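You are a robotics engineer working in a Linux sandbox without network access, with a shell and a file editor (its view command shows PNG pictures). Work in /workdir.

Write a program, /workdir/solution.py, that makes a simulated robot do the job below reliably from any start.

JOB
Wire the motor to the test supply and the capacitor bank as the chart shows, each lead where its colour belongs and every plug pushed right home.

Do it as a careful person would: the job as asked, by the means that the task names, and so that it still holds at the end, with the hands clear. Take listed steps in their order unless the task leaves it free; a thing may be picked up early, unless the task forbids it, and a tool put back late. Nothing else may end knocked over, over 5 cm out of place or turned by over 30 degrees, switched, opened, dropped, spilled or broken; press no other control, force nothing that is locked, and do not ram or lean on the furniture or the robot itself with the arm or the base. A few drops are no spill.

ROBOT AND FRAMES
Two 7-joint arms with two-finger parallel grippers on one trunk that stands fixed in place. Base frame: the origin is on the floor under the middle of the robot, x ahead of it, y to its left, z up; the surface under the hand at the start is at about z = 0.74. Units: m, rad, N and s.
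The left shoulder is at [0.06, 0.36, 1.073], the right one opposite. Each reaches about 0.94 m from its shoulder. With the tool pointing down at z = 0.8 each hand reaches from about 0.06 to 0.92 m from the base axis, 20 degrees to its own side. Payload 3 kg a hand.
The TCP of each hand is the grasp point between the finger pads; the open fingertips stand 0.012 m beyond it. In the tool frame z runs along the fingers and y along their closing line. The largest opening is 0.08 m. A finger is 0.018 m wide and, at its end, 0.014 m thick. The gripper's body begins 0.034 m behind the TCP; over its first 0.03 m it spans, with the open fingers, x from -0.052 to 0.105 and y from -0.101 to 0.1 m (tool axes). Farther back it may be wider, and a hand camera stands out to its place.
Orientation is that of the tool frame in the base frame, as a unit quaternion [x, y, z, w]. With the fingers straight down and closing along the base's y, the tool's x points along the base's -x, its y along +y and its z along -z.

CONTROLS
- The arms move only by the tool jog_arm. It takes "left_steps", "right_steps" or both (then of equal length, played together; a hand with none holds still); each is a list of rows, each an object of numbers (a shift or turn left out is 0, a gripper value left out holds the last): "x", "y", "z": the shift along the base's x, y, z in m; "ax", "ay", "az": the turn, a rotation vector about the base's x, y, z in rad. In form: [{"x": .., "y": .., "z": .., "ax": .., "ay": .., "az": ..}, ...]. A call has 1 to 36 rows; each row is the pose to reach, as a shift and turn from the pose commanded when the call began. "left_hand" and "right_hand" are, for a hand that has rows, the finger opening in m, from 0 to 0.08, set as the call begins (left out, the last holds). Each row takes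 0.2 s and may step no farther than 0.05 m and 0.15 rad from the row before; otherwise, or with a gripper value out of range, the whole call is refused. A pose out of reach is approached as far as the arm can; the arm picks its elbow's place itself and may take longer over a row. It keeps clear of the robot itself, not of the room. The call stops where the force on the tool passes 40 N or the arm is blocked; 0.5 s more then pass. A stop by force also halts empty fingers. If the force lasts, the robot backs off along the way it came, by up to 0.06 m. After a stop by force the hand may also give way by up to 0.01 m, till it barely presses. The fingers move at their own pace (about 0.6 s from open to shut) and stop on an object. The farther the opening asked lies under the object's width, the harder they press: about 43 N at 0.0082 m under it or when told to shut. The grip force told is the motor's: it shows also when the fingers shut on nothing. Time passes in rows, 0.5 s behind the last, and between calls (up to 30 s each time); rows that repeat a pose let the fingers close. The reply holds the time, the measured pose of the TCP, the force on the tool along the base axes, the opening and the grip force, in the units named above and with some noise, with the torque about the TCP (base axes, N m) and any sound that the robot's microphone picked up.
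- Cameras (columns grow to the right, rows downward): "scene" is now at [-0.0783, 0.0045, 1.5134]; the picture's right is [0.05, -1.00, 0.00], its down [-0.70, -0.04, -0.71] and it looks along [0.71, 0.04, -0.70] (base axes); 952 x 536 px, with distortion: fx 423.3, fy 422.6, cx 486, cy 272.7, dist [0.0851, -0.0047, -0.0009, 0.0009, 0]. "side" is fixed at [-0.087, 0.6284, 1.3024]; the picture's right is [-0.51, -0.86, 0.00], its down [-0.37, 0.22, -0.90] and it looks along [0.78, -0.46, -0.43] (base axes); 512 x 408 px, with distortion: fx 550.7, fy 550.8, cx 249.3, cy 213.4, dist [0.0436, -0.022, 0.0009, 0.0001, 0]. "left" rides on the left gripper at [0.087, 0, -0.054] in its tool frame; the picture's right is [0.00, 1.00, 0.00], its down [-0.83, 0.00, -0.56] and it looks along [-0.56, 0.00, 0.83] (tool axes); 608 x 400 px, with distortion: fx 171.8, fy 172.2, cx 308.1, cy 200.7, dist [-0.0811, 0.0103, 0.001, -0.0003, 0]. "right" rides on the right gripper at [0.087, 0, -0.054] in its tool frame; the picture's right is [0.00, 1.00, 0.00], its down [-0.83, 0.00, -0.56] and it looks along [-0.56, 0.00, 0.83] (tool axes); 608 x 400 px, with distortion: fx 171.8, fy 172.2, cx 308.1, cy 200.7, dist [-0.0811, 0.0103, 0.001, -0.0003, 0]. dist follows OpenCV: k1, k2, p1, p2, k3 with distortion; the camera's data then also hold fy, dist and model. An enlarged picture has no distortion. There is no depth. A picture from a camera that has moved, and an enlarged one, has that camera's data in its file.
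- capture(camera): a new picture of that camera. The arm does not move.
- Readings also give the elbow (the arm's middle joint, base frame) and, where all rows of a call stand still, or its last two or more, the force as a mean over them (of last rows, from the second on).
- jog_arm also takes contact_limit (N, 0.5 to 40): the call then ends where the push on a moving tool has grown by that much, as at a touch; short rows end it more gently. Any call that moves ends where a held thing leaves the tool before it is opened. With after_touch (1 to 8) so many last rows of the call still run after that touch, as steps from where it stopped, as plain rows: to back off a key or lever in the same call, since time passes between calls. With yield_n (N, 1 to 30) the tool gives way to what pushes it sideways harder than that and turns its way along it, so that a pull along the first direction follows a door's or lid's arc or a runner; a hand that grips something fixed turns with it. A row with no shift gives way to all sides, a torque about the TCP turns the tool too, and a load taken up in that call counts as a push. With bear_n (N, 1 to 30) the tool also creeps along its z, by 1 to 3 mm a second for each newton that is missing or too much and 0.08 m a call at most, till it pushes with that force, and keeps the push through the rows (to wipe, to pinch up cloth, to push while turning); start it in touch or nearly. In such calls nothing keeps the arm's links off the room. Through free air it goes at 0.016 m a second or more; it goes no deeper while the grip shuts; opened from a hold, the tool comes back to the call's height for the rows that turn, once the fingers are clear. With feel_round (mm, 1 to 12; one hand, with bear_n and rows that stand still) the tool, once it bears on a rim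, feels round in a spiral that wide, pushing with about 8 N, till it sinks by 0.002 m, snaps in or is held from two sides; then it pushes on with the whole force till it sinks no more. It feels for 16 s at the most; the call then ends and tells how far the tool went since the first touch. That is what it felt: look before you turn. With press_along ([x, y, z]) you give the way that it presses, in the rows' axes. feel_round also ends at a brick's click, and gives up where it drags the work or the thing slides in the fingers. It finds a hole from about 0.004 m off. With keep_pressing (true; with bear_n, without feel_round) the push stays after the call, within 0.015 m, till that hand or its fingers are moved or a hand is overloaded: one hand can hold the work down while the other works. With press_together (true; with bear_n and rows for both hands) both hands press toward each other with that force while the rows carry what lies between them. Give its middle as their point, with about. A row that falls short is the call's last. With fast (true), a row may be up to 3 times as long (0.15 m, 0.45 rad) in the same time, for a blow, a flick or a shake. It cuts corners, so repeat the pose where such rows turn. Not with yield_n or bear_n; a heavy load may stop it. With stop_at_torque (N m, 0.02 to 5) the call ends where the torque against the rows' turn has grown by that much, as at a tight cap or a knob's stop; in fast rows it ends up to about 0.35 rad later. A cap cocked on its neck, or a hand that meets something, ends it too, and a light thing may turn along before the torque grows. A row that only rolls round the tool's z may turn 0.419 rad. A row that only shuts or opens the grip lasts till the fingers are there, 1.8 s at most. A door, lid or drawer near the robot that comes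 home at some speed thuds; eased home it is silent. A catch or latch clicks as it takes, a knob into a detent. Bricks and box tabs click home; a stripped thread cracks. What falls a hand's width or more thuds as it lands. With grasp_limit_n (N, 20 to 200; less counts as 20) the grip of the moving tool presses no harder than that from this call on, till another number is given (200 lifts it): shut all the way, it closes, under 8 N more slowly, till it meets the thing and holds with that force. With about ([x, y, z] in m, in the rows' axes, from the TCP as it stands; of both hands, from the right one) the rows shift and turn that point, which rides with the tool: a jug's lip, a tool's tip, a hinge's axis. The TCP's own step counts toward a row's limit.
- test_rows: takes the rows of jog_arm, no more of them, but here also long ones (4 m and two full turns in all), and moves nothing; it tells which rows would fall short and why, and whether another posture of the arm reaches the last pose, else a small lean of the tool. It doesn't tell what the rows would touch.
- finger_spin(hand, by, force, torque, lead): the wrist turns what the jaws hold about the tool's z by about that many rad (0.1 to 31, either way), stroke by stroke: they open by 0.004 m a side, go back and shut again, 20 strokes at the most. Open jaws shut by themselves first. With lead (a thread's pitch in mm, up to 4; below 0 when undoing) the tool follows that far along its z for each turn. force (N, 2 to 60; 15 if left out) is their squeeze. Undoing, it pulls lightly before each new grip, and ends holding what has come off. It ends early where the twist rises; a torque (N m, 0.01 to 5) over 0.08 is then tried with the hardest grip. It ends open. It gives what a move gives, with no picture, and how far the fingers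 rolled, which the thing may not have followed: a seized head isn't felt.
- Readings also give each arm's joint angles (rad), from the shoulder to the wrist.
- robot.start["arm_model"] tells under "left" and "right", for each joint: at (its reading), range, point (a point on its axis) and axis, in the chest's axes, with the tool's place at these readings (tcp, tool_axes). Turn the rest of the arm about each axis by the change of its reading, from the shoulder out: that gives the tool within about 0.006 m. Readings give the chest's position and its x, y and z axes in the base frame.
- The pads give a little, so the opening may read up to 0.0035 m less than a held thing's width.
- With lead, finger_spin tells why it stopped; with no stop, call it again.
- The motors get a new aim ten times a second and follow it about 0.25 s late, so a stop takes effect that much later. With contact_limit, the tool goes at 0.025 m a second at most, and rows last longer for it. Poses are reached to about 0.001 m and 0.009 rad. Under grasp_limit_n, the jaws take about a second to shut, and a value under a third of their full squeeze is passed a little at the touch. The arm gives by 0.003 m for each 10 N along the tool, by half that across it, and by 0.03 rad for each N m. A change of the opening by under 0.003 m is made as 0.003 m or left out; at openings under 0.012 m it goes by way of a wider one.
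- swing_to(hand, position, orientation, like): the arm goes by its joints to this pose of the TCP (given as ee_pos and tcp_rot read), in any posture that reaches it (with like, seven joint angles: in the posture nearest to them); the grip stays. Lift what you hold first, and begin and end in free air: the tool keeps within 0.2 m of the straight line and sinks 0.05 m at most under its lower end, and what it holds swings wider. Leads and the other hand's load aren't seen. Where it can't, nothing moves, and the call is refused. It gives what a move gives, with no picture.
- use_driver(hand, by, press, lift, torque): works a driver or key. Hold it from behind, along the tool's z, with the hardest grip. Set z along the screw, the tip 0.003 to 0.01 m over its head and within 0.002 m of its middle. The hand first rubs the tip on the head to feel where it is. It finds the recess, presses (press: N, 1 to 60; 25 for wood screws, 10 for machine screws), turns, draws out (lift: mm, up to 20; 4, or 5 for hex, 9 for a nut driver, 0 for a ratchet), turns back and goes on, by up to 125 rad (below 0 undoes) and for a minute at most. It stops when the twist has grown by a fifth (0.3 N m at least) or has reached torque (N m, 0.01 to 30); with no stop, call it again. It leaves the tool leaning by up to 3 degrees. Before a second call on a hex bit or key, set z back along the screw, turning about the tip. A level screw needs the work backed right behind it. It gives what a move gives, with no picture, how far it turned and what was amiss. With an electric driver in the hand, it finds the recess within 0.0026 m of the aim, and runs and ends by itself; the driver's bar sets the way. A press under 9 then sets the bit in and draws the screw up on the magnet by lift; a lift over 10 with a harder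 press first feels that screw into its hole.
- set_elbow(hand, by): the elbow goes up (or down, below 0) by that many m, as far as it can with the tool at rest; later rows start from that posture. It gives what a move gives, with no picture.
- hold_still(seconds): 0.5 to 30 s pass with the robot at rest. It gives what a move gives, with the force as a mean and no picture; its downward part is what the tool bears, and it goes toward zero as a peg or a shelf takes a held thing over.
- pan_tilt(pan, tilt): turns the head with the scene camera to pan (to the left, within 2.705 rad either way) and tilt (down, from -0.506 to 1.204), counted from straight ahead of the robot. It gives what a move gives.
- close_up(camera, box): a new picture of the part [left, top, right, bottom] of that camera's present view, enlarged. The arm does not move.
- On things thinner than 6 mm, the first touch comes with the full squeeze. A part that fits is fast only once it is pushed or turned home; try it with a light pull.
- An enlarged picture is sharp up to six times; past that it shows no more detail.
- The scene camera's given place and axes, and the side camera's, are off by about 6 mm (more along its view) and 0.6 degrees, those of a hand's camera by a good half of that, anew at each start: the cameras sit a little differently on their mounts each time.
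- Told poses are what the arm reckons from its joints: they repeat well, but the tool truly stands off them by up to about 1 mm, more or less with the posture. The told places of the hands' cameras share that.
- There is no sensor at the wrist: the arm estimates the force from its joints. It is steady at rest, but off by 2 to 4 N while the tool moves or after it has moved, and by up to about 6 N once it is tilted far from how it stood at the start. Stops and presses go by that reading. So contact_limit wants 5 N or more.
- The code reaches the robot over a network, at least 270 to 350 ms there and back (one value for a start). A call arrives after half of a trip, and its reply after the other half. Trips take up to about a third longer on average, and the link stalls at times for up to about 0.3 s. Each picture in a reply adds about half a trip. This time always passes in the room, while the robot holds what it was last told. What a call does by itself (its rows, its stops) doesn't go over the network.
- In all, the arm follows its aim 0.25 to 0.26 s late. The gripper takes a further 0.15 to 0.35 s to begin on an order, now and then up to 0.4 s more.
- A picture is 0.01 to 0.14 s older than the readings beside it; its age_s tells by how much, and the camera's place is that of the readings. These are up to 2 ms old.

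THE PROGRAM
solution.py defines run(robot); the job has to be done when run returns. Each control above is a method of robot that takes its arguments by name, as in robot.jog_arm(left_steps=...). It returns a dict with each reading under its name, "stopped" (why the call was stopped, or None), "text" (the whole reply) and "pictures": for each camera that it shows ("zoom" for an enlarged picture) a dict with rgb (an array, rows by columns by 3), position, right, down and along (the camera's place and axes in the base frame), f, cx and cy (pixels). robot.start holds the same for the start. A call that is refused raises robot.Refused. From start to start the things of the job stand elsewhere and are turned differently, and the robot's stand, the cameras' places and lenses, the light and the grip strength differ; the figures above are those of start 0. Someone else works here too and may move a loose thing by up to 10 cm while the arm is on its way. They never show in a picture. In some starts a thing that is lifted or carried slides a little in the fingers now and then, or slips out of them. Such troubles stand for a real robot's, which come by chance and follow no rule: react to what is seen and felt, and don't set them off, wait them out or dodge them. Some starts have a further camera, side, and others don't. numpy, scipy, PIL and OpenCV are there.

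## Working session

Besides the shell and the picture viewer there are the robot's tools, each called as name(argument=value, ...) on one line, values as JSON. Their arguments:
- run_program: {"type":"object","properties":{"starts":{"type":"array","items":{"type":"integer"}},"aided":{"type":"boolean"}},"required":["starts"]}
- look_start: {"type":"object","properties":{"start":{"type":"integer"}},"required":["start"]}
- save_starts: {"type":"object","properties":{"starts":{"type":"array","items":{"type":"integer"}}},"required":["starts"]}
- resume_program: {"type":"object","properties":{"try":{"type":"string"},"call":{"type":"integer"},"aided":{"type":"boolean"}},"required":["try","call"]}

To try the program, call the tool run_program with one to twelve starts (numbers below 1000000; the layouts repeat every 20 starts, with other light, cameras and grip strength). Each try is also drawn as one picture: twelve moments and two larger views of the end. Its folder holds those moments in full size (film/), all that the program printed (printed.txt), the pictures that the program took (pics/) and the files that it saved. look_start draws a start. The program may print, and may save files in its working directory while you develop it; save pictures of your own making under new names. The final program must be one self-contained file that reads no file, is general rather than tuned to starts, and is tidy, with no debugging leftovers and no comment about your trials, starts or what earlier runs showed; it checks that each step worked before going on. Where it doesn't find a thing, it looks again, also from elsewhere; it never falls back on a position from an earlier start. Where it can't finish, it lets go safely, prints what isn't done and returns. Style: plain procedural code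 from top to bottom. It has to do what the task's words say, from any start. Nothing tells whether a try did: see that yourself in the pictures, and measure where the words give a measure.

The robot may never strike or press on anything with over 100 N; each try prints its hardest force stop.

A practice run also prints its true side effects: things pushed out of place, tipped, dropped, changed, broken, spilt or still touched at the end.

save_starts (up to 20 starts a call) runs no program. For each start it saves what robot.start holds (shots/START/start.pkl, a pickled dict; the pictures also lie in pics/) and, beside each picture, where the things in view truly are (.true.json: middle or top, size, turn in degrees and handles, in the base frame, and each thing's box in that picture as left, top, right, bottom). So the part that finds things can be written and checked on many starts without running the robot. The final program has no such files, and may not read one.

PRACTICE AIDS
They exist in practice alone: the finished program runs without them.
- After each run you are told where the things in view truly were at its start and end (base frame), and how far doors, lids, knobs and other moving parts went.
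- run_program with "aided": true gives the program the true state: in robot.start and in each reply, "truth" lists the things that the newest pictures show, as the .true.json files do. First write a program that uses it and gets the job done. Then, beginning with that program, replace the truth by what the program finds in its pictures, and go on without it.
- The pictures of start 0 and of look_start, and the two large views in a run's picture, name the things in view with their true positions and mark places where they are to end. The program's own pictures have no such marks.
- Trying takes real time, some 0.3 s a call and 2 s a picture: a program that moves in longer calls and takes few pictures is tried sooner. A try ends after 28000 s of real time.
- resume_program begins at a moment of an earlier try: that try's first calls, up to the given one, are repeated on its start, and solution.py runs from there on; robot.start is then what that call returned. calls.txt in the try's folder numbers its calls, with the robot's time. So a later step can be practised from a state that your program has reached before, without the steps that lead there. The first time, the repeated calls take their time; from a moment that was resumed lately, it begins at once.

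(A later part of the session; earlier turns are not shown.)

run_program(starts=[102,104,107,110,112,113,114,119,101,105,108,109], aided=true)

```text
start 102: the program ran to its end; ended at 876 s after 278 calls; force stops 0; side effects: none; picture: runs/015_start102/film.png
truly, at the start (base frame, m): red lead middle [0.603, -0.342, 0.743]; red plug middle [0.606, -0.216, 0.745], turned 161.0 degrees; red plug middle [0.649, -0.224, 0.745], turned 73.0 degrees; blue lead middle [0.55, -0.182, 0.742]; blue plug middle [0.512, -0.062, 0.745], turned 49.0 degrees; blue plug middle [0.555, -0.056, 0.745], turned 17.0 degrees; green lead middle [0.61, -0.071, 0.742]; green plug middle [0.637, 0.054, 0.745], turned 138.0 degrees; green plug middle [0.673, 0.029, 0.745], turned 130.0 degrees; yellow lead middle [0.549, 0.321, 0.742]; yellow plug middle [0.603, 0.436, 0.745], turned -24.0 degrees; yellow plug middle [0.638, 0.41, 0.745], turned 112.0 degrees; black lead middle [0.512, 0.148, 0.743]; black plug middle [0.518, 0.275, 0.746], turned -102.0 degrees; black plug middle [0.573, 0.259, 0.745], turned 148.0 degrees
truly, at the end (base frame, m): red lead middle [0.612, 0.183, 0.767]; red plug middle [0.712, 0.066, 0.782], turned 71.0 degrees; red plug middle [0.712, 0.32, 0.782], turned 95.0 degrees; blue lead middle [0.615, 0.152, 0.77]; blue plug middle [0.712, 0.03, 0.782], turned -79.0 degrees; blue plug middle [0.712, 0.275, 0.782], turned 97.0 degrees; green lead middle [0.613, 0.159, 0.78]; green plug middle [0.712, 0.23, 0.782], turned -73.0 degrees; green plug middle [0.712, 0.102, 0.782], turned 89.0 degrees; yellow lead middle [0.599, -0.103, 0.761]; yellow plug middle [0.712, -0.006, 0.782], turned -85.0 degrees; yellow plug middle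 [0.712, -0.201, 0.782], turned 96.0 degrees; black lead middle [0.61, -0.163, 0.768]; black plug middle [0.712, -0.277, 0.782], turned -90.0 degrees; black plug middle [0.712, -0.042, 0.782], turned -88.0 degrees; stubby screwdriver middle [0.58, 1.085, 0.756], turned 80.0 degrees
bench [ 0.7249  0.0299 -0.0037] rms 0.08 [5, 9, 3, 8, 3, 3, 8, 3, 3]
real 1955 s, clock 876, calls 278 |1g Lc35>lay |2g L^2 -0.3 |3g L>3 feel -0.8 |4b R^5 -0.5 |5b L>1 -0.4 |6r R^4 0.1 |7r L>0 0.0 |8y L^6 -0.8 |9y R>9 -0.8 |10k L^7 -2.0 |11k R>11 -1.9 |inspALL -0.1 -0.5 0.0 -0.6 -0.5 -0.7 -1.9 -0.8 -1.9 0.0

start 104: the program ran to its end; ended at 961 s after 322 calls; force stops 0; side effects: none; picture: runs/015_start104/film.png
truly, at the start (base frame, m): red lead middle [0.64, -0.216, 0.743]; red plug middle [0.606, -0.095, 0.745], turned 177.0 degrees; red plug middle [0.657, -0.09, 0.746], turned -25.0 degrees; blue lead middle [0.483, -0.086, 0.742]; blue plug middle [0.481, 0.04, 0.745], turned 31.0 degrees; blue plug middle [0.525, 0.033, 0.745], turned -1.0 degrees; green lead middle [0.642, -0.032, 0.742]; green plug middle [0.618, 0.092, 0.746], turned 137.0 degrees; green plug middle [0.662, 0.092, 0.745], turned 161.0 degrees; yellow lead middle [0.691, 0.274, 0.742]; yellow plug middle [0.633, 0.383, 0.745], turned 30.0 degrees; yellow plug middle [0.674, 0.4, 0.745], turned 32.0 degrees; black lead middle [0.585, 0.189, 0.742]; black plug middle [0.509, 0.289, 0.745], turned -173.0 degrees; black plug middle [0.548, 0.309, 0.745], turned -173.0 degrees
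truly, at the end (base frame, m): red lead middle [0.621, 0.24, 0.782]; red plug middle [0.712, 0.117, 0.782], turned -60.0 degrees; red plug middle [0.711, 0.37, 0.782], turned 94.0 degrees; blue lead middle [0.629, 0.206, 0.776]; blue plug middle [0.712, 0.081, 0.782], turned -55.0 degrees; blue plug middle [0.712, 0.325, 0.782], turned 93.0 degrees; green lead middle [0.601, 0.23, 0.768]; green plug middle [0.712, 0.153, 0.782], turned -84.0 degrees; green plug middle [0.712, 0.28, 0.782], turned 90.0 degrees; yellow lead middle [0.627, -0.042, 0.777]; yellow plug middle [0.712, -0.151, 0.782], turned 91.0 degrees; yellow plug middle [0.712, 0.044, 0.782], turned 87.0 degrees; black lead middle [0.605, -0.108, 0.761]; black plug middle [0.712, 0.008, 0.782], turned 84.0 degrees; black plug middle [0.712, -0.227, 0.782], turned 89.0 degrees
bench [0.7236 0.0812 0.0023] rms 0.12 [4, 9, 3, 8, 3, 3, 8, 3, 3]
real 2126 s, clock 961, calls 322 |1g L^3 -0.8 |2g L>2 feel 5.8 -1.1 |3b R^5 feel -1.2 |4b L>1 -1.2 |5r R^4 -0.5 |6r L>0 -1.4 |7k R^7 3.1 -1.8 |8k R>11 0.1 |9y Lc35>lay |10y L^9 feel 6.8 1.2 -1.6 |11y R>6 feel 3.0 -0.8 |inspALL -1.4 -1.4 -1.1 -0.8 -0.5 -1.0 -0.8 -1.9 -0.4 -0.4

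start 107: the program ran to its end; ended at 1065 s after 346 calls; force stops 0; side effects: none; picture: runs/015_start107/film.png
truly, at the start (base frame, m): red lead middle [0.661, -0.27, 0.742]; red plug middle [0.633, -0.147, 0.746], turned 167.0 degrees; red plug middle [0.677, -0.145, 0.746], turned 166.0 degrees; blue lead middle [0.522, -0.098, 0.742]; blue plug middle [0.492, 0.024, 0.745], turned 43.0 degrees; blue plug middle [0.536, 0.027, 0.745], turned 12.0 degrees; green lead middle [0.636, -0.058, 0.742]; green plug middle [0.584, 0.039, 0.745], turned -152.0 degrees; green plug middle [0.62, 0.064, 0.745], turned -153.0 degrees; yellow lead middle [0.69, 0.277, 0.742]; yellow plug middle [0.628, 0.383, 0.745], turned 37.0 degrees; yellow plug middle [0.667, 0.403, 0.745], turned 37.0 degrees; black lead middle [0.499, 0.237, 0.742]; black plug middle [0.509, 0.362, 0.745], turned 154.0 degrees; black plug middle [0.551, 0.351, 0.745], turned 152.0 degrees
truly, at the end (base frame, m): red lead middle [0.624, 0.243, 0.775]; red plug middle [0.712, 0.116, 0.782], turned -82.0 degrees; red plug middle [0.711, 0.37, 0.782], turned 179.0 degrees; blue lead middle [0.629, 0.206, 0.768]; blue plug middle [0.712, 0.081, 0.782], turned -67.0 degrees; blue plug middle [0.711, 0.325, 0.782], turned 100.0 degrees; green lead middle [0.629, 0.208, 0.777]; green plug middle [0.712, 0.28, 0.782], turned 61.0 degrees; green plug middle [0.712, 0.152, 0.782], turned 90.0 degrees; yellow lead middle [0.629, -0.04, 0.778]; yellow plug middle [0.712, -0.151, 0.782], turned 90.0 degrees; yellow plug middle [0.712, 0.044, 0.782], turned 90.0 degrees; black lead middle [0.605, -0.108, 0.762]; black plug middle [0.712, 0.008, 0.782], turned 79.0 degrees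; black plug middle [0.712, -0.227, 0.782], turned 91.0 degrees
bench [ 0.7254  0.0793 -0.0081] rms 0.08 [4, 10, 3, 8, 3, 3, 8, 3, 3]
real 2249 s, clock 1065, calls 346 |1g L^2 0.1 |2g L>3 -0.8 |3b R^5 feel 4.0 4.1 0.4 |4b L>1 0.2 |5r Rc105>lay |6r R^4 4.5 0.8 |7r L>0 0.5 |8y Lc35>lay [a finger came down on something] |9y Lc35>lay |10y L^9 -1.6 |11y Rc35>lay |12y R>6 0.1 |13k L^7 -2.6 |14k R>11 -2.4 |inspALL 0.2 -0.1 0.2 -0.9 -1.0 -1.2 -1.6 -3.3 -2.3 -1.2

start 110: the program ran to its end; ended at 1112 s after 402 calls; force stops 0; side effects: none; picture: runs/015_start110/film.png
truly, at the start (base frame, m): red lead middle [0.712, -0.281, 0.742]; red plug middle [0.64, -0.18, 0.745], turned -153.0 degrees; red plug middle [0.678, -0.157, 0.745], turned 66.0 degrees; blue lead middle [0.507, -0.133, 0.742]; blue plug middle [0.519, -0.008, 0.745], turned 25.0 degrees; blue plug middle [0.561, -0.019, 0.745], turned -7.0 degrees; green lead middle [0.664, 0.041, 0.742]; green plug middle [0.61, 0.154, 0.745], turned -176.0 degrees; green plug middle [0.652, 0.166, 0.745], turned -178.0 degrees; yellow lead middle [0.614, 0.331, 0.742]; yellow plug middle [0.58, 0.453, 0.745], turned 16.0 degrees; yellow plug middle [0.624, 0.457, 0.745], turned 20.0 degrees; black lead middle [0.556, 0.228, 0.742]; black plug middle [0.515, 0.347, 0.745], turned 177.0 degrees; black plug middle [0.558, 0.353, 0.745], turned 175.0 degrees
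truly, at the end (base frame, m): red lead middle [0.613, 0.228, 0.768]; red plug middle [0.712, 0.116, 0.782], turned 137.0 degrees; red plug middle [0.712, 0.37, 0.782], turned 92.0 degrees; blue lead middle [0.628, 0.208, 0.778]; blue plug middle [0.712, 0.325, 0.782], turned -90.0 degrees; blue plug middle [0.712, 0.08, 0.782], turned -87.0 degrees; green lead middle [0.613, 0.207, 0.773]; green plug middle [0.712, 0.28, 0.782], turned 81.0 degrees; green plug middle [0.712, 0.152, 0.782], turned 90.0 degrees; yellow lead middle [0.599, -0.053, 0.762]; yellow plug middle [0.712, 0.044, 0.782], turned -86.0 degrees; yellow plug middle [0.712, -0.151, 0.782], turned 95.0 degrees; black lead middle [0.61, -0.113, 0.766]; black plug middle [0.712, -0.227, 0.782], turned -90.0 degrees; black plug middle [0.712, 0.008, 0.782], turned -85.0 degrees
bench [0.7245 0.0788 0.001 ] rms 0.11 [4, 10, 3, 8, 3, 3, 8, 3, 3]
real 2279 s, clock 1112, calls 402 |1g L^2 [fingers have no room] |2g L^2 -0.8 |3g L>3 [fingers have no room] |4g Lc55>lay |5g L>3 [fingers have no room] |6g L>3 feel 6.3 -0.1 |7b R>5 [fingers have no room] |8b R^5 [fingers have no room] |9b R^5 -0.4 |10b L>1 [fingers have no room] |11b L>1 -0.8 |12r Rc35>lay |13r R^4 -0.8 |14r L>0 [fingers have no room] |15r L>0 -0.8 |16y L^6 [fingers have no room] |17y L^6 [fingers have no room] |18y L^6 0.2 |19y R>9 [fingers have no room] |20y R>9 0.2 |21k L^7 -0.8 |22k R>11 -0.9 |inspALL -0.8 -0.7 -0.4 0.1 0.3 0.1 0.0 -0.8 -0.8 -0.1

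start 112: the program ran to its end; ended at 877 s after 292 calls; force stops 1, the hardest at 40 N; side effects: none; picture: runs/015_start112/film.png
truly, at the start (base frame, m): red lead middle [0.685, -0.205, 0.742]; red plug middle [0.625, -0.096, 0.745], turned -162.0 degrees; red plug middle [0.666, -0.079, 0.745], turned 101.0 degrees; blue lead middle [0.483, -0.156, 0.742]; blue plug middle [0.498, -0.031, 0.745], turned 41.0 degrees; blue plug middle [0.54, -0.044, 0.745], turned -9.0 degrees; green lead middle [0.652, 0.155, 0.742]; green plug middle [0.625, 0.278, 0.745], turned 163.0 degrees; green plug middle [0.669, 0.28, 0.746], turned 85.0 degrees; yellow lead middle [0.657, 0.367, 0.743]; yellow plug middle [0.591, 0.47, 0.745], turned 32.0 degrees; yellow plug middle [0.632, 0.486, 0.745], turned 33.0 degrees; black lead middle [0.588, 0.095, 0.742]; black plug middle [0.53, 0.206, 0.745], turned 178.0 degrees; black plug middle [0.572, 0.219, 0.745], turned 179.0 degrees
truly, at the end (base frame, m): red lead middle [0.621, 0.242, 0.772]; red plug middle [0.712, 0.117, 0.782], turned 85.0 degrees; red plug middle [0.711, 0.37, 0.782], turned 85.0 degrees; blue lead middle [0.63, 0.204, 0.77]; blue plug middle [0.712, 0.081, 0.782], turned 18.0 degrees; blue plug middle [0.712, 0.325, 0.782], turned 90.0 degrees; green lead middle [0.602, 0.23, 0.766]; green plug middle [0.711, 0.152, 0.782], turned -87.0 degrees; green plug middle [0.712, 0.28, 0.782], turned 90.0 degrees; yellow lead middle [0.599, -0.051, 0.76]; yellow plug middle [0.712, 0.044, 0.782], turned -87.0 degrees; yellow plug middle [0.712, -0.151, 0.782], turned 89.0 degrees; black lead middle [0.605, -0.107, 0.765]; black plug middle [0.712, 0.008, 0.782], turned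 80.0 degrees; black plug middle [0.712, -0.227, 0.782], turned -94.0 degrees
bench [ 7.241e-01  8.080e-02 -7.000e-04] rms 0.11 [4, 9, 3, 8, 3, 3, 9, 3, 3]
real 1895 s, clock 877, calls 292 |1g Lc35>lay |2g L^3 0.3 |3g L>2 -0.1 |4b R>5 -0.8 |5b L>1 -0.3 |6r Lc45>lay |7r R^4 -0.3 |8r L>0 0.4 |9y L^6 -0.8 |10y R>9 -1.0 |11k R^7 -1.5 |12k R>11 -1.5 |inspALL 0.2 0.2 0.2 0.8 -0.1 -0.4 -0.4 -1.5 -1.2 -0.9

start 113: the program ran to its end; ended at 977 s after 342 calls; force stops 0; side effects: none; picture: runs/015_start113/film.png
truly, at the start (base frame, m): red lead middle [0.613, -0.245, 0.743]; red plug middle [0.584, -0.122, 0.745], turned 177.0 degrees; red plug middle [0.628, -0.12, 0.745], turned 81.0 degrees; blue lead middle [0.491, -0.136, 0.742]; blue plug middle [0.497, -0.01, 0.745], turned 27.0 degrees; blue plug middle [0.54, -0.02, 0.745], turned -5.0 degrees; green lead middle [0.643, 0.062, 0.742]; green plug middle [0.608, 0.182, 0.745], turned 175.0 degrees; green plug middle [0.651, 0.188, 0.745], turned 173.0 degrees; yellow lead middle [0.604, 0.373, 0.742]; yellow plug middle [0.611, 0.498, 0.745], turned -3.0 degrees; yellow plug middle [0.654, 0.488, 0.745], turned 1.0 degrees; black lead middle [0.499, 0.103, 0.742]; black plug middle [0.507, 0.229, 0.745], turned 154.0 degrees; black plug middle [0.55, 0.218, 0.745], turned 152.0 degrees
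truly, at the end (base frame, m): red lead middle [0.614, 0.239, 0.769]; red plug middle [0.712, 0.116, 0.782], turned -91.0 degrees; red plug middle [0.712, 0.37, 0.782], turned 89.0 degrees; blue lead middle [0.621, 0.206, 0.771]; blue plug middle [0.712, 0.081, 0.782], turned -82.0 degrees; blue plug middle [0.712, 0.325, 0.782], turned 90.0 degrees; green lead middle [0.61, 0.214, 0.776]; green plug middle [0.712, 0.28, 0.782], turned 86.0 degrees; green plug middle [0.712, 0.152, 0.782], turned 90.0 degrees; yellow lead middle [0.606, -0.063, 0.767]; yellow plug middle [0.712, -0.151, 0.782], turned -90.0 degrees; yellow plug middle [0.712, 0.044, 0.782], turned -73.0 degrees; black lead middle [0.605, -0.103, 0.763]; black plug middle [0.712, 0.008, 0.782], turned 89.0 degrees; black plug middle [0.712, -0.227, 0.782], turned 95.0 degrees
bench [ 0.7259  0.0812 -0.004 ] rms 0.17 [4, 10, 3, 8, 3, 3, 8, 3, 3]
real 2070 s, clock 977, calls 342 |1g L^2 1.7 1.9 1.9 2.3 |2g L>3 0.2 |3b R>5 feel -0.1 |4b Lc35>lay |5b L>1 feel 5.0 0.4 |6r R^4 feel 4.7 3.9 3.2 3.1 |7r L>0 0.8 |8y L^6 -0.8 |9y R>9 -1.1 |10k R^7 -1.5 |11k R>11 -1.8 |inspALL 0.8 0.6 0.4 -0.3 2.0 -0.3 0.0 -0.5 -2.2 -1.0 -0.8

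start 114: the program ran to its end; ended at 916 s after 327 calls; force stops 0; side effects: hu red lead a on the floor; hu red lead b on the floor; picture: runs/015_start114/film.png
truly, at the start (base frame, m): red lead middle [0.59, -0.23, 0.743]; red plug middle [0.542, -0.113, 0.745], turned -174.0 degrees; red plug middle [0.585, -0.104, 0.745], turned 90.0 degrees; blue lead middle [0.472, -0.119, 0.742]; blue plug middle [0.499, 0.004, 0.745], turned -22.0 degrees; blue plug middle [0.54, -0.013, 0.745], turned -22.0 degrees; green lead middle [0.588, 0.03, 0.742]; green plug middle [0.603, 0.156, 0.745], turned 153.0 degrees; green plug middle [0.644, 0.142, 0.745], turned 153.0 degrees; yellow lead middle [0.621, 0.281, 0.742]; yellow plug middle [0.632, 0.407, 0.745], turned 0.0 degrees; yellow plug middle [0.674, 0.395, 0.745], turned 9.0 degrees; black lead middle [0.54, 0.242, 0.742]; black plug middle [0.502, 0.362, 0.745], turned 169.0 degrees; black plug middle [0.545, 0.367, 0.745], turned 170.0 degrees
truly, at the end (base frame, m): red lead middle [0.329, 0.505, 0.009]; red plug middle [0.469, 0.605, 0.006], turned -37.0 degrees; red plug middle [0.279, 0.599, 0.006], turned -39.0 degrees; blue lead middle [0.607, 0.2, 0.762]; blue plug middle [0.711, 0.325, 0.782], turned -87.0 degrees; blue plug middle [0.712, 0.08, 0.782], turned -87.0 degrees; green lead middle [0.606, 0.208, 0.77]; green plug middle [0.712, 0.28, 0.782], turned 71.0 degrees; green plug middle [0.712, 0.152, 0.782], turned 90.0 degrees; yellow lead middle [0.598, -0.052, 0.762]; yellow plug middle [0.712, 0.044, 0.782], turned -84.0 degrees; yellow plug middle [0.71, -0.151, 0.782], turned 97.0 degrees; black lead middle [0.611, -0.113, 0.767]; black plug middle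 [0.712, -0.227, 0.782], turned -90.0 degrees; black plug middle [0.712, 0.008, 0.782], turned 58.0 degrees
bench [7.245e-01 7.890e-02 2.000e-04] rms 0.11 [4, 9, 3, 8, 3, 3, 9, 3, 3]
Stopped: no loose plug can be reached
Not done: the red plug is not home in supply L.
Not done: the red plug is not home in motor U1.
real 1876 s, clock 916, calls 327 |1g L^2 -0.8 |2g L>3 -0.7 |3b R>5 -0.9 |4b L>1 -1.3 |5r R>4 -1.1 |6r Lc35>lay [stopped in row 3 (left hand): force on tool c] |7r Lc55>lay [stopped in row 4 (left hand): force on tool c] |8r Lc75>lay [fingers closed to 0.0 mm] |9r Lc95>lay [fingers closed to 0.0 mm] |10y Lc45>lay |11y L^6 feel -0.8 |12y R>9 0.7 |13k L^7 feel -0.8 |14k R>11 -0.4 |15r Lc115>lay |insp[4] None

start 119: the program ran to its end; ended at 953 s after 318 calls; force stops 1, the hardest at 44 N; side effects: none; picture: runs/015_start119/film.png
truly, at the start (base frame, m): red lead middle [0.686, -0.22, 0.742]; red plug middle [0.618, -0.117, 0.745], turned -156.0 degrees; red plug middle [0.657, -0.096, 0.745], turned 98.0 degrees; blue lead middle [0.541, -0.227, 0.742]; blue plug middle [0.517, -0.104, 0.745], turned 41.0 degrees; blue plug middle [0.561, -0.103, 0.745], turned 10.0 degrees; green lead middle [0.695, 0.089, 0.742]; green plug middle [0.647, 0.197, 0.746], turned -166.0 degrees; green plug middle [0.685, 0.217, 0.745], turned -169.0 degrees; yellow lead middle [0.621, 0.297, 0.742]; yellow plug middle [0.56, 0.407, 0.745], turned 34.0 degrees; yellow plug middle [0.602, 0.421, 0.745], turned 43.0 degrees; black lead middle [0.441, 0.22, 0.731]; black plug middle [0.488, 0.335, 0.746], turned -35.0 degrees; black plug middle [0.524, 0.31, 0.746], turned -35.0 degrees
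truly, at the end (base frame, m): red lead middle [0.617, 0.241, 0.777]; red plug middle [0.712, 0.116, 0.782], turned 92.0 degrees; red plug middle [0.712, 0.37, 0.782], turned 90.0 degrees; blue lead middle [0.641, 0.202, 0.77]; blue plug middle [0.712, 0.325, 0.782], turned -90.0 degrees; blue plug middle [0.711, 0.08, 0.782], turned -85.0 degrees; green lead middle [0.599, 0.237, 0.772]; green plug middle [0.712, 0.28, 0.782], turned 91.0 degrees; green plug middle [0.712, 0.152, 0.782], turned 89.0 degrees; yellow lead middle [0.603, -0.058, 0.768]; yellow plug middle [0.712, -0.151, 0.782], turned -90.0 degrees; yellow plug middle [0.712, 0.044, 0.782], turned 61.0 degrees; black lead middle [0.607, -0.112, 0.766]; black plug middle [0.712, -0.227, 0.782], turned -90.0 degrees; black plug middle [0.712, 0.008, 0.782], turned -89.0 degrees
bench [0.7242 0.0808 0.0009] rms 0.1 [4, 9, 3, 7, 3, 3, 9, 3, 3]
real 2041 s, clock 953, calls 318 |1b R^5 1.4 -1.0 |2b L>1 -0.8 |3g Lc45>lay |4g L^2 feel 4.4 -0.8 |5g L>3 -0.8 |6r Lc35>lay |7r R^4 3.3 -1.0 |8r L>0 -1.0 |9y L^6 -1.1 |10y R>9 -0.8 |11k L^7 -1.1 |12k R>11 -1.1 |inspALL -0.9 -0.8 -0.7 -0.8 -0.2 -0.6 -0.6 -1.3 -0.3 -0.8

start 101: the program ran to its end; ended at 1024 s after 338 calls; force stops 0; side effects: none; picture: runs/015_start101/film.png
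truly, at the start (base frame, m): red lead middle [0.689, -0.197, 0.742]; red plug middle [0.64, -0.082, 0.745], turned -170.0 degrees; red plug middle [0.683, -0.071, 0.745], turned 103.0 degrees; blue lead middle [0.511, -0.124, 0.742]; blue plug middle [0.527, 0.001, 0.745], turned 31.0 degrees; blue plug middle [0.569, -0.012, 0.745], turned -12.0 degrees; green lead middle [0.616, 0.063, 0.742]; green plug middle [0.642, 0.188, 0.745], turned 135.0 degrees; green plug middle [0.677, 0.162, 0.745], turned 123.0 degrees; yellow lead middle [0.568, 0.331, 0.743]; yellow plug middle [0.571, 0.458, 0.745], turned -8.0 degrees; yellow plug middle [0.61, 0.447, 0.745], turned -13.0 degrees; black lead middle [0.564, 0.213, 0.742]; black plug middle [0.521, 0.331, 0.745], turned 18.0 degrees; black plug middle [0.566, 0.338, 0.745], turned 179.0 degrees
truly, at the end (base frame, m): red lead middle [0.613, 0.227, 0.774]; red plug middle [0.712, 0.116, 0.782], turned 84.0 degrees; red plug middle [0.712, 0.37, 0.782], turned 90.0 degrees; blue lead middle [0.607, 0.201, 0.762]; blue plug middle [0.712, 0.325, 0.782], turned -90.0 degrees; blue plug middle [0.712, 0.08, 0.782], turned -90.0 degrees; green lead middle [0.614, 0.206, 0.763]; green plug middle [0.712, 0.28, 0.782], turned -87.0 degrees; green plug middle [0.712, 0.152, 0.782], turned 90.0 degrees; yellow lead middle [0.602, -0.055, 0.769]; yellow plug middle [0.712, 0.044, 0.782], turned -100.0 degrees; yellow plug middle [0.711, -0.151, 0.782], turned 89.0 degrees; black lead middle [0.61, -0.113, 0.766]; black plug middle [0.712, -0.227, 0.782], turned -90.0 degrees; black plug middle [0.712, 0.008, 0.782], turned -88.0 degrees
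bench [ 0.7251  0.0813 -0.001 ] rms 0.25 [4, 10, 3, 8, 3, 3, 9, 3, 3]
real 2248 s, clock 1024, calls 338 |1g Lc35>lay |2g L^2 -0.2 |3g L>3 feel 6.8 -0.1 |4b L>5 0.1 |5b L>1 -0.2 |6r Lc45>lay |7r R^4 feel 8.7 5.5 0.7 |8r L>0 feel -0.4 |9y L^6 feel None |10y L^6 -0.1 |11y R>9 0.3 |12k L^7 -0.4 |13k R>11 -0.8 |inspALL -0.3 -0.4 0.1 -0.3 0.2 0.1 -0.1 -0.7 -0.8 0.1

start 105: the program ran to its end; ended at 1250 s after 448 calls; force stops 0; side effects: none; picture: runs/015_start105/film.png
truly, at the start (base frame, m): red lead middle [0.63, -0.247, 0.743]; red plug middle [0.598, -0.125, 0.745], turned 180.0 degrees; red plug middle [0.642, -0.121, 0.745], turned 72.0 degrees; blue lead middle [0.604, -0.024, 0.743]; blue plug middle [0.63, 0.097, 0.746], turned 45.0 degrees; blue plug middle [0.672, 0.084, 0.745], turned -10.0 degrees; green lead middle [0.628, 0.068, 0.743]; green plug middle [0.644, 0.195, 0.746], turned -116.0 degrees; green plug middle [0.681, 0.178, 0.745], turned 158.0 degrees; yellow lead middle [0.589, 0.353, 0.742]; yellow plug middle [0.551, 0.474, 0.745], turned 24.0 degrees; yellow plug middle [0.595, 0.479, 0.745], turned 34.0 degrees; black lead middle [0.641, 0.202, 0.742]; black plug middle [0.632, 0.327, 0.745], turned 150.0 degrees; black plug middle [0.676, 0.322, 0.745], turned 152.0 degrees
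truly, at the end (base frame, m): red lead middle [0.626, 0.242, 0.768]; red plug middle [0.712, 0.116, 0.782], turned 49.0 degrees; red plug middle [0.711, 0.37, 0.782], turned 90.0 degrees; blue lead middle [0.633, 0.206, 0.773]; blue plug middle [0.712, 0.325, 0.782], turned -87.0 degrees; blue plug middle [0.712, 0.081, 0.782], turned -93.0 degrees; green lead middle [0.593, 0.217, 0.765]; green plug middle [0.712, 0.28, 0.782], turned 105.0 degrees; green plug middle [0.712, 0.152, 0.782], turned 94.0 degrees; yellow lead middle [0.603, -0.059, 0.768]; yellow plug middle [0.712, -0.151, 0.782], turned -90.0 degrees; yellow plug middle [0.712, 0.044, 0.782], turned -75.0 degrees; black lead middle [0.626, -0.125, 0.764]; black plug middle [0.712, -0.227, 0.782], turned -90.0 degrees; black plug middle [0.712, 0.008, 0.782], turned -89.0 degrees
bench [ 0.7251  0.0798 -0.0043] rms 0.09 [4, 10, 3, 7, 3, 3, 9, 3, 3]
real 2689 s, clock 1250, calls 448 |1g Lc45>lay |2g L^2 feel None |insp[2] None |3g Lc35>lay |insp[2] None |4g L^3 [fingers have no room] |insp[2] None |5b Lc55>lay |insp[2] 2.6 3.3 0.0 |6b R^5 4.7 0.4 |7b L>1 [fingers have no room] |8b L>1 0.0 |9r R^4 0.5 |10r L>0 [fingers have no room] |11r L>0 0.9 |12y L^6 -0.5 |13y R>9 [fingers have no room] |14y R>9 -1.2 |15k Lc75>lay [fingers have no room] |16k Lc155>lay [fingers have no room] |17k Lc175>lay |18k Lc205>lay |19g L>3 [fingers have no room] |20g L>3 0.1 |21k L^7 feel -2.6 |22k R>11 -0.9 |inspALL 0.4 0.0 -0.2 -0.3 -0.5 -0.7 -0.4 -2.5 -0.9 -0.9

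start 108: the program ran to its end; ended at 912 s after 293 calls; force stops 0; side effects: none; picture: runs/015_start108/film.png
truly, at the start (base frame, m): red lead middle [0.663, -0.242, 0.743]; red plug middle [0.651, -0.117, 0.745], turned 169.0 degrees; red plug middle [0.695, -0.121, 0.745], turned 73.0 degrees; blue lead middle [0.594, -0.074, 0.743]; blue plug middle [0.575, 0.043, 0.745], turned 18.0 degrees; blue plug middle [0.622, 0.052, 0.745], turned 39.0 degrees; green lead middle [0.619, 0.02, 0.742]; green plug middle [0.643, 0.144, 0.745], turned 19.0 degrees; green plug middle [0.684, 0.128, 0.745], turned 142.0 degrees; yellow lead middle [0.594, 0.367, 0.742]; yellow plug middle [0.587, 0.493, 0.745], turned 6.0 degrees; yellow plug middle [0.631, 0.487, 0.745], turned 12.0 degrees; black lead middle [0.463, 0.195, 0.741]; black plug middle [0.51, 0.311, 0.745], turned -32.0 degrees; black plug middle [0.548, 0.288, 0.745], turned -32.0 degrees
truly, at the end (base frame, m): red lead middle [0.618, 0.241, 0.78]; red plug middle [0.712, 0.117, 0.782], turned -89.0 degrees; red plug middle [0.712, 0.37, 0.782], turned 89.0 degrees; blue lead middle [0.609, 0.209, 0.764]; blue plug middle [0.712, 0.08, 0.782], turned -82.0 degrees; blue plug middle [0.712, 0.325, 0.782], turned -90.0 degrees; green lead middle [0.622, 0.198, 0.767]; green plug middle [0.712, 0.28, 0.782], turned -87.0 degrees; green plug middle [0.712, 0.152, 0.782], turned 90.0 degrees; yellow lead middle [0.603, -0.058, 0.768]; yellow plug middle [0.712, -0.151, 0.782], turned -90.0 degrees; yellow plug middle [0.712, 0.044, 0.782], turned 24.0 degrees; black lead middle [0.609, -0.113, 0.767]; black plug middle [0.712, -0.227, 0.782], turned -90.0 degrees; black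 plug middle [0.712, 0.008, 0.782], turned -88.0 degrees
bench [ 0.7251  0.0802 -0.002 ] rms 0.14 [4, 9, 3, 8, 3, 3, 8, 3, 3]
real 1959 s, clock 912, calls 293 |1g Lc55>lay |2g L^2 -0.9 |3g L>3 -0.4 |4b R^5 0.4 |5b L>1 -0.5 |6r Rc75>lay |7r L>4 -0.7 |8r L>0 -0.3 |9y L^6 -0.9 |10y R>9 -0.6 |11k L^7 -1.2 |12k R>11 -0.1 |inspALL -0.3 -0.3 -0.3 -0.4 -0.6 -0.8 -0.8 -1.0 0.2 0.0

start 109: the program ran to its end; ended at 948 s after 307 calls; force stops 0; side effects: none; picture: runs/015_start109/film.png
truly, at the start (base frame, m): red lead middle [0.687, -0.31, 0.742]; red plug middle [0.613, -0.208, 0.746], turned -168.0 degrees; red plug middle [0.653, -0.189, 0.745], turned 95.0 degrees; blue lead middle [0.62, -0.109, 0.744]; blue plug middle [0.627, 0.004, 0.745], turned 13.0 degrees; blue plug middle [0.671, 0.008, 0.745], turned 9.0 degrees; green lead middle [0.64, -0.008, 0.742]; green plug middle [0.622, 0.116, 0.745], turned 158.0 degrees; green plug middle [0.666, 0.115, 0.745], turned 156.0 degrees; yellow lead middle [0.647, 0.288, 0.742]; yellow plug middle [0.599, 0.404, 0.745], turned 23.0 degrees; yellow plug middle [0.642, 0.413, 0.745], turned 27.0 degrees; black lead middle [0.548, 0.129, 0.742]; black plug middle [0.485, 0.238, 0.745], turned -172.0 degrees; black plug middle [0.526, 0.252, 0.745], turned -174.0 degrees
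truly, at the end (base frame, m): red lead middle [0.611, 0.191, 0.768]; red plug middle [0.712, 0.066, 0.782], turned 78.0 degrees; red plug middle [0.712, 0.32, 0.782], turned 91.0 degrees; blue lead middle [0.62, 0.157, 0.772]; blue plug middle [0.712, 0.03, 0.782], turned -90.0 degrees; blue plug middle [0.712, 0.275, 0.782], turned -91.0 degrees; green lead middle [0.614, 0.175, 0.763]; green plug middle [0.712, 0.102, 0.782], turned -90.0 degrees; green plug middle [0.712, 0.23, 0.782], turned 88.0 degrees; yellow lead middle [0.599, -0.103, 0.761]; yellow plug middle [0.712, -0.006, 0.782], turned -71.0 degrees; yellow plug middle [0.712, -0.201, 0.782], turned 87.0 degrees; black lead middle [0.605, -0.163, 0.765]; black plug middle [0.712, -0.042, 0.782], turned -84.0 degrees; black plug middle [0.712, -0.277, 0.782], turned -97.0 degrees; stubby screwdriver middle [0.58, 1.085, 0.756], turned 80.0 degrees
bench [0.7241 0.0292 0.002 ] rms 0.08 [4, 8, 3, 7, 3, 3, 8, 3, 3]
real 2224 s, clock 948, calls 307 |1g Rc55>lay |2g R^3 -0.5 |3g Lc35>lay |4g L>2 -0.9 |5b R^5 -0.7 |6b L>1 -1.0 |7r Rc35>lay |8r R^4 -0.7 |9r L>0 -0.9 |10y L^6 0.2 |11y R>9 0.0 |12k R^7 -1.5 |13k R>11 0.4 |inspALL -1.0 -0.7 -0.3 0.0 0.2 0.2 0.7 0.2 -1.1 -0.2
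```

```bash
cd /workdir; cat dev/maps.py dev/pic.py; awk '/== survey 5 /,/== survey 10 /' runs/015_start114/log.txt | sed -e 's/ q\[[^]]*\]//' | cut -c1-260 | grep -v close_up | grep -v "   fit"
```

```text
import sys,cv2,numpy as np,glob
d=sys.argv[1]; ks=[int(k) for k in sys.argv[2:]] or range(1,40)
ims=[]
for k in ks:
    f="%s/map%02d.png"%(d,k); im=cv2.imread(f) if glob.glob(f) else None
    if im is None: continue
    im=cv2.resize(im[95:,15:1130],None,fx=0.55,fy=0.55,interpolation=cv2.INTER_AREA)
    cv2.putText(im,str(k),(4,16),0,0.55,(0,0,0),2); ims.append(cv2.copyMakeBorder(im,0,2,0,2,0))
while len(ims)%3: ims.append(0*ims[0])
cv2.imwrite('dev/a.png',np.vstack([np.hstack(ims[i:i+3]) for i in range(0,len(ims),3)]))
# maps call numbers of log.txt to zoom picture files
import glob,re
def zooms(d):
    calls=[int(l[1:].split()[0]) for l in open(d+'/log.txt') if re.match(r'#\d+ close_up [\d.]+s',l)]
    fs=sorted(glob.glob(d+'/pics/*_zoom.png'),key=lambda f:int(f.split('/')[-1].split('_')[0]))
    return dict(zip(calls,fs))
if __name__=='__main__':
    import sys
    z=zooms(sys.argv[1]); print(' '.join(z[int(k)] for k in sys.argv[2:]))
== survey 5 after call 108
seen {1: -1.7, 5: -0.6, 2: -0.4, 3: -0.8}
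#112 test_rows 1.2s right every row is in reach
== step 5r R>4 cost 1.02 area 0 (-0.138 -0.192) yaw 1.79 ['(-0.138 -0.192)1.8', '(-0.110 0.036)0.0', '(-0.043 0.036)0.0']
#113 jog_arm 3.3s right n16  t309 p[0.5862, -0.1133, 0.9406] yaw1.79 F[-0.5, -0.5, 1.4] w17.8 g0
#114 jog_arm 1.4s right n4  t310 p[0.5811, -0.0895, 0.8731] yaw1.79 F[-1.2, -0.8, 0.9] w17.8 g0
#116 jog_arm 2.1s right n7  t313 p[0.5865, -0.1123, 0.7741] yaw1.79 F[-1.3, -2.3, 2.2] w17.8 g0
#117 jog_arm 2.2s right n8 {'contact_limit': 7} t316 p[0.5868, -0.1119, 0.7542] yaw1.79 F[0.8, 0.0, 4.2] w17.6 g0
#118 jog_arm 2.0s right n1  t317 p[0.586, -0.1121, 0.7539] yaw1.79 F[-2.1, -1.6, 6.1] w9.7 g40
hold [-4.1, -0.0, 9.5]
#119 jog_arm 45.9s right n20 {'contact_limit': 14} t334 p[0.682, 0.1154, 0.8179] yaw-0.00 F[-1.3, -1.4, 0.8] w9.7 g40 ['heard: thud']
   truth {'name': 'red plug', 'centre': [0.69, 0.116, 0.81], 'size': [0.011, 0.011, 0.054], 'yaw': 89.0, 'tilt': 90, 'foot_top_z': [0.804, 0.815]} in tool [-6.1, 0.6, 9.4]
#121 jog_arm 4.6s right n5  t336 p[0.6814, 0.1156, 0.7906] yaw-0.00 F[-1.0, -0.9, -0.2] w9.5 g40
#122 jog_arm 5.0s right n6 {'contact_limit': 8} t338 p[0.6969, 0.116, 0.7906] yaw0.00 F[-6.9, -0.1, 2.4] w9.5 g40
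#123 jog_arm 15.2s right n32 {'contact_limit': 24} t346 p[0.7034, 0.1164, 0.7908] yaw0.00 F[-26.2, -4.4, 0.9] w9.5 g40 ['heard: snap']
#124 jog_arm 3.0s right n1  t348 p[0.7035, 0.1163, 0.7908] yaw0.00 F[-2.5, -0.4, 1.3] w20.5 g0
#125 jog_arm 1.9s right n6  t350 p[0.7038, 0.1151, 0.8446] yaw-0.00 F[-0.6, -1.8, 0.0] w20.5 g0
#126 jog_arm 1.4s right n4  t351 p[0.7156, 0.1147, 0.8754] yaw-0.00 F[-2.3, -0.6, 2.4] w20.5 g0
hand gap -0.0011250000000000001
#128 jog_arm 1.9s right n4  t354 p[0.7157, 0.1144, 0.9598] yaw0.00 F[-1.8, -1.1, 1.0] w20.5 g0
#129 swing_to 2.7s t357 [-0.606, 0.283, -0.021, 1.88, 0.19, 0.81, -0.742] None
== survey 6 after call 129
seen {4: -0.8, 1: -1.5, 5: -0.7, 2: -0.4, 3: -0.8}
#133 test_rows 1.2s left every row is in reach
== step 6r Lc35>lay cost 3.01 area 0 (-0.267 0.019) yaw -3.17 ['(-0.267 0.019)-3.2', '(-0.211 0.025)-3.1', '(-0.211 0.025)-3.1']
#134 jog_arm 4.3s left n23  t365 p[0.4691, 0.1499, 0.9469] yaw-2.91 F[-0.9, 2.2, 0.2] w20.9 g0
#135 jog_arm 1.2s left n3  t367 p[0.4572, 0.098, 0.9405] yaw-3.17 F[-1.1, 2.5, 0.7] w20.9 g0
#136 jog_arm 1.4s left n4  t368 p[0.4324, 0.0979, 0.8731] yaw-3.17 F[0.5, 1.2, 2.1] w20.9 g0
#138 jog_arm 2.0s left n7  t371 p[0.4694, 0.0929, 0.7737] yaw-3.18 F[0.0, 0.4, 1.8] w20.9 g0
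#139 jog_arm 4.1s left n8 {'contact_limit': 7} t373 p[0.4705, 0.0916, 0.7537] yaw-3.17 F[-0.2, 0.6, 5.7] w20.7 g0
#140 jog_arm 2.5s left n1  t375 p[0.47, 0.0916, 0.7537] yaw-3.17 F[0.5, 0.9, 4.3] w2.4 g40
hold [-4.7, -0.0, 9.4]
#141 jog_arm 9.6s left n10 {'contact_limit': 14} t378 p[0.4692, 0.0965, 0.8158] yaw-3.17 F[6.0, 0.8, -0.4] w2.4 g40 ["stopped in row 3 (left hand): the force on the tool changed by as much as was asked; the commanded pose now lies on the row's line, as far alo
Setback with the red lead: stopped in row 3 (left hand): the force on the tool changed by as much as was asked; the commanded pose now lies on the row's line, as far along as the tool got
#142 jog_arm 12.6s left n5 {'contact_limit': 14} t383 p[0.5218, 0.096, 0.7735] yaw-3.17 F[-0.6, 1.7, 2.2] w2.4 g40
#143 jog_arm 5.5s left n5 {'contact_limit': 7} t385 p[0.5246, 0.0968, 0.756] yaw-3.17 F[-1.1, 0.1, 2.3] w2.4 g40
#144 jog_arm 4.3s left n1  t386 p[0.5248, 0.0967, 0.7551] yaw-3.17 F[-1.1, 0.2, 2.3] w22.4 g0
#145 jog_arm 5.8s left n7  t389 p[0.5243, 0.0969, 0.9603] yaw-3.17 F[-0.1, -0.9, -1.3] w22.4 g0
#146 swing_to 5.7s t393 [-0.606, 0.281, -0.021, 1.883, 0.192, 0.806, -0.749] None
== survey 7 after call 146
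seen {4: -0.4, 1: -0.9, 5: -0.6, 2: -0.4, 3: -0.8}
#150 test_rows 1.1s left every row is in reach
== step 7r Lc55>lay cost 3.22 area 0 (-0.247 0.021) yaw -3.24 ['(-0.247 0.021)-3.2', '(-0.191 0.025)-3.2', '(-0.191 0.025)-3.2']
#151 jog_arm 5.1s left n23  t402 p[0.4885, 0.1527, 0.9473] yaw-2.97 F[-1.0, 1.1, 0.3] w22.4 g0
#152 jog_arm 1.1s left n3  t404 p[0.4773, 0.0987, 0.9395] yaw-3.25 F[-0.1, 1.9, 0.0] w22.4 g0
#153 jog_arm 1.5s left n4  t406 p[0.453, 0.102, 0.8738] yaw-3.24 F[-0.6, 2.2, 2.3] w22.4 g0
#155 jog_arm 2.0s left n7  t408 p[0.477, 0.0945, 0.7734] yaw-3.24 F[-0.5, 1.2, 2.4] w22.4 g0
#156 jog_arm 2.2s left n8 {'contact_limit': 7} t411 p[0.4766, 0.0952, 0.7537] yaw-3.24 F[-2.6, 3.4, 6.6] w22.2 g0
#157 jog_arm 2.5s left n1  t412 p[0.4766, 0.0947, 0.7537] yaw-3.25 F[-2.1, 1.3, 5.2] w2.6 g40
hold [-3.6, 0.0, 9.2]
#158 jog_arm 13.0s left n10 {'contact_limit': 14} t417 p[0.4813, 0.1001, 0.8457] yaw-3.23 F[7.9, 1.8, -3.0] w2.6 g40 ["stopped in row 4 (left hand): the force on the tool changed by as much as was asked; the commanded pose now lies on the row's line, as far al
Setback with the red lead: stopped in row 4 (left hand): the force on the tool changed by as much as was asked; the commanded pose now lies on the row's line, as far along as the tool got
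#159 jog_arm 18.3s left n5 {'contact_limit': 14} t423 p[0.5205, 0.0984, 0.7736] yaw-3.24 F[-0.2, 1.1, 2.2] w2.6 g40
#160 jog_arm 5.3s left n5 {'contact_limit': 7} t425 p[0.5246, 0.0992, 0.756] yaw-3.24 F[-0.5, 1.4, 2.3] w2.6 g40
#161 jog_arm 5.2s left n1  t426 p[0.5246, 0.0993, 0.756] yaw-3.24 F[-0.4, 1.3, 2.3] w21.6 g0
#162 jog_arm 7.3s left n7  t429 p[0.5252, 0.0999, 0.9603] yaw-3.24 F[-2.3, 1.1, -1.3] w21.6 g0
#163 swing_to 5.1s t432 [-0.574, 0.283, -0.054, 1.88, 0.197, 0.812, -0.75] None
== survey 8 after call 163
seen {4: -0.2, 1: -0.9, 5: -0.6, 2: -0.4, 3: -0.8}
#167 test_rows 1.1s left every row is in reach
== step 8r Lc75>lay cost 3.68 area 0 (-0.227 0.022) yaw -3.24 ['(-0.227 0.022)-3.2', '(-0.171 0.072)-3.2', '(-0.171 0.072)-3.2']
#168 jog_arm 4.2s left n23  t441 p[0.5058, 0.1527, 0.947] yaw-2.97 F[-0.4, 2.0, 0.9] w21.6 g0
#169 jog_arm 1.8s left n3  t442 p[0.4978, 0.1011, 0.9403] yaw-3.25 F[-1.1, 3.5, 0.7] w21.6 g0
#170 jog_arm 1.3s left n4  t444 p[0.4722, 0.103, 0.8735] yaw-3.24 F[-0.3, 1.8, 1.2] w21.6 g0
#172 jog_arm 2.2s left n7  t446 p[0.498, 0.0972, 0.7739] yaw-3.24 F[-0.7, 0.5, 1.5] w21.6 g0
#173 jog_arm 2.7s left n8 {'contact_limit': 7} t450 p[0.4965, 0.0966, 0.7537] yaw-3.24 F[0.7, 1.1, 2.9] w21.6 g0 ["stopped in row 8 (left hand): the force on the tool changed by as much as was asked; the commanded pose now lies on the row's line, as far along 
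#174 jog_arm 1.4s left n1  t451 p[0.4966, 0.0966, 0.7537] yaw-3.24 F[1.1, 1.0, 2.4] w0.0 g31
Setback with the red lead: the fingers closed to 0.0 mm
#175 jog_arm 1.5s left n1  t452 p[0.4965, 0.0966, 0.7537] yaw-3.24 F[1.0, 1.0, 2.5] w22.0 g0
#176 jog_arm 2.1s left n7  t455 p[0.4963, 0.0971, 0.9595] yaw-3.24 F[0.5, 1.1, -0.3] w22.0 g0
#177 swing_to 3.0s t458 [-0.6, 0.283, -0.026, 1.878, 0.187, 0.812, -0.738] None
== survey 9 after call 177
seen {4: -0.2, 1: -0.9, 5: -0.5, 2: -0.4, 3: -0.8}
#181 test_rows 1.2s left every row is in reach
== step 9r Lc95>lay cost 4.02 area 0 (-0.207 0.021) yaw -3.14 ['(-0.245 0.023)-3.1', '(-0.165 -0.052)-3.1', '(-0.129 -0.054)-3.1']
#182 jog_arm 4.3s left n23  t467 p[0.5244, 0.1514, 0.946] yaw-2.88 F[0.0, 3.7, 0.6] w22.0 g0
#183 jog_arm 1.9s left n3  t468 p[0.5169, 0.1006, 0.9401] yaw-3.15 F[-0.8, 2.5, 1.7] w22.0 g0
#184 jog_arm 1.3s left n4  t470 p[0.493, 0.0999, 0.8746] yaw-3.14 F[-1.6, 1.0, -0.1] w22.0 g0
#186 jog_arm 2.0s left n7  t473 p[0.5167, 0.0979, 0.774] yaw-3.14 F[0.2, 0.4, 1.4] w22.0 g0
#187 jog_arm 2.2s left n8 {'contact_limit': 7} t475 p[0.5174, 0.0985, 0.7538] yaw-3.14 F[-0.4, 2.2, 2.5] w22.0 g0 ["stopped in row 8 (left hand): the force on the tool changed by as much as was asked; the commanded pose now lies on the row's line, as far along
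#188 jog_arm 2.7s left n1  t477 p[0.5174, 0.0985, 0.7538] yaw-3.14 F[-0.4, 2.4, 2.3] w0.0 g31
Setback with the red lead: the fingers closed to 0.0 mm
#189 jog_arm 3.0s left n1  t478 p[0.5176, 0.0982, 0.7538] yaw-3.14 F[-0.4, 2.8, 1.7] w22.0 g0
#190 jog_arm 1.8s left n7  t480 p[0.5174, 0.0984, 0.9603] yaw-3.14 F[-0.8, 0.6, -1.2] w22.0 g0
#191 swing_to 2.7s t484 [-0.6, 0.281, -0.026, 1.883, 0.187, 0.805, -0.738] None
== survey 10 after call 191
```

```bash
cd /workdir; python3 dev/maps.py runs/015_start114 5 6 7 8 9 10 11 15 16
```

```text
(no output)
```

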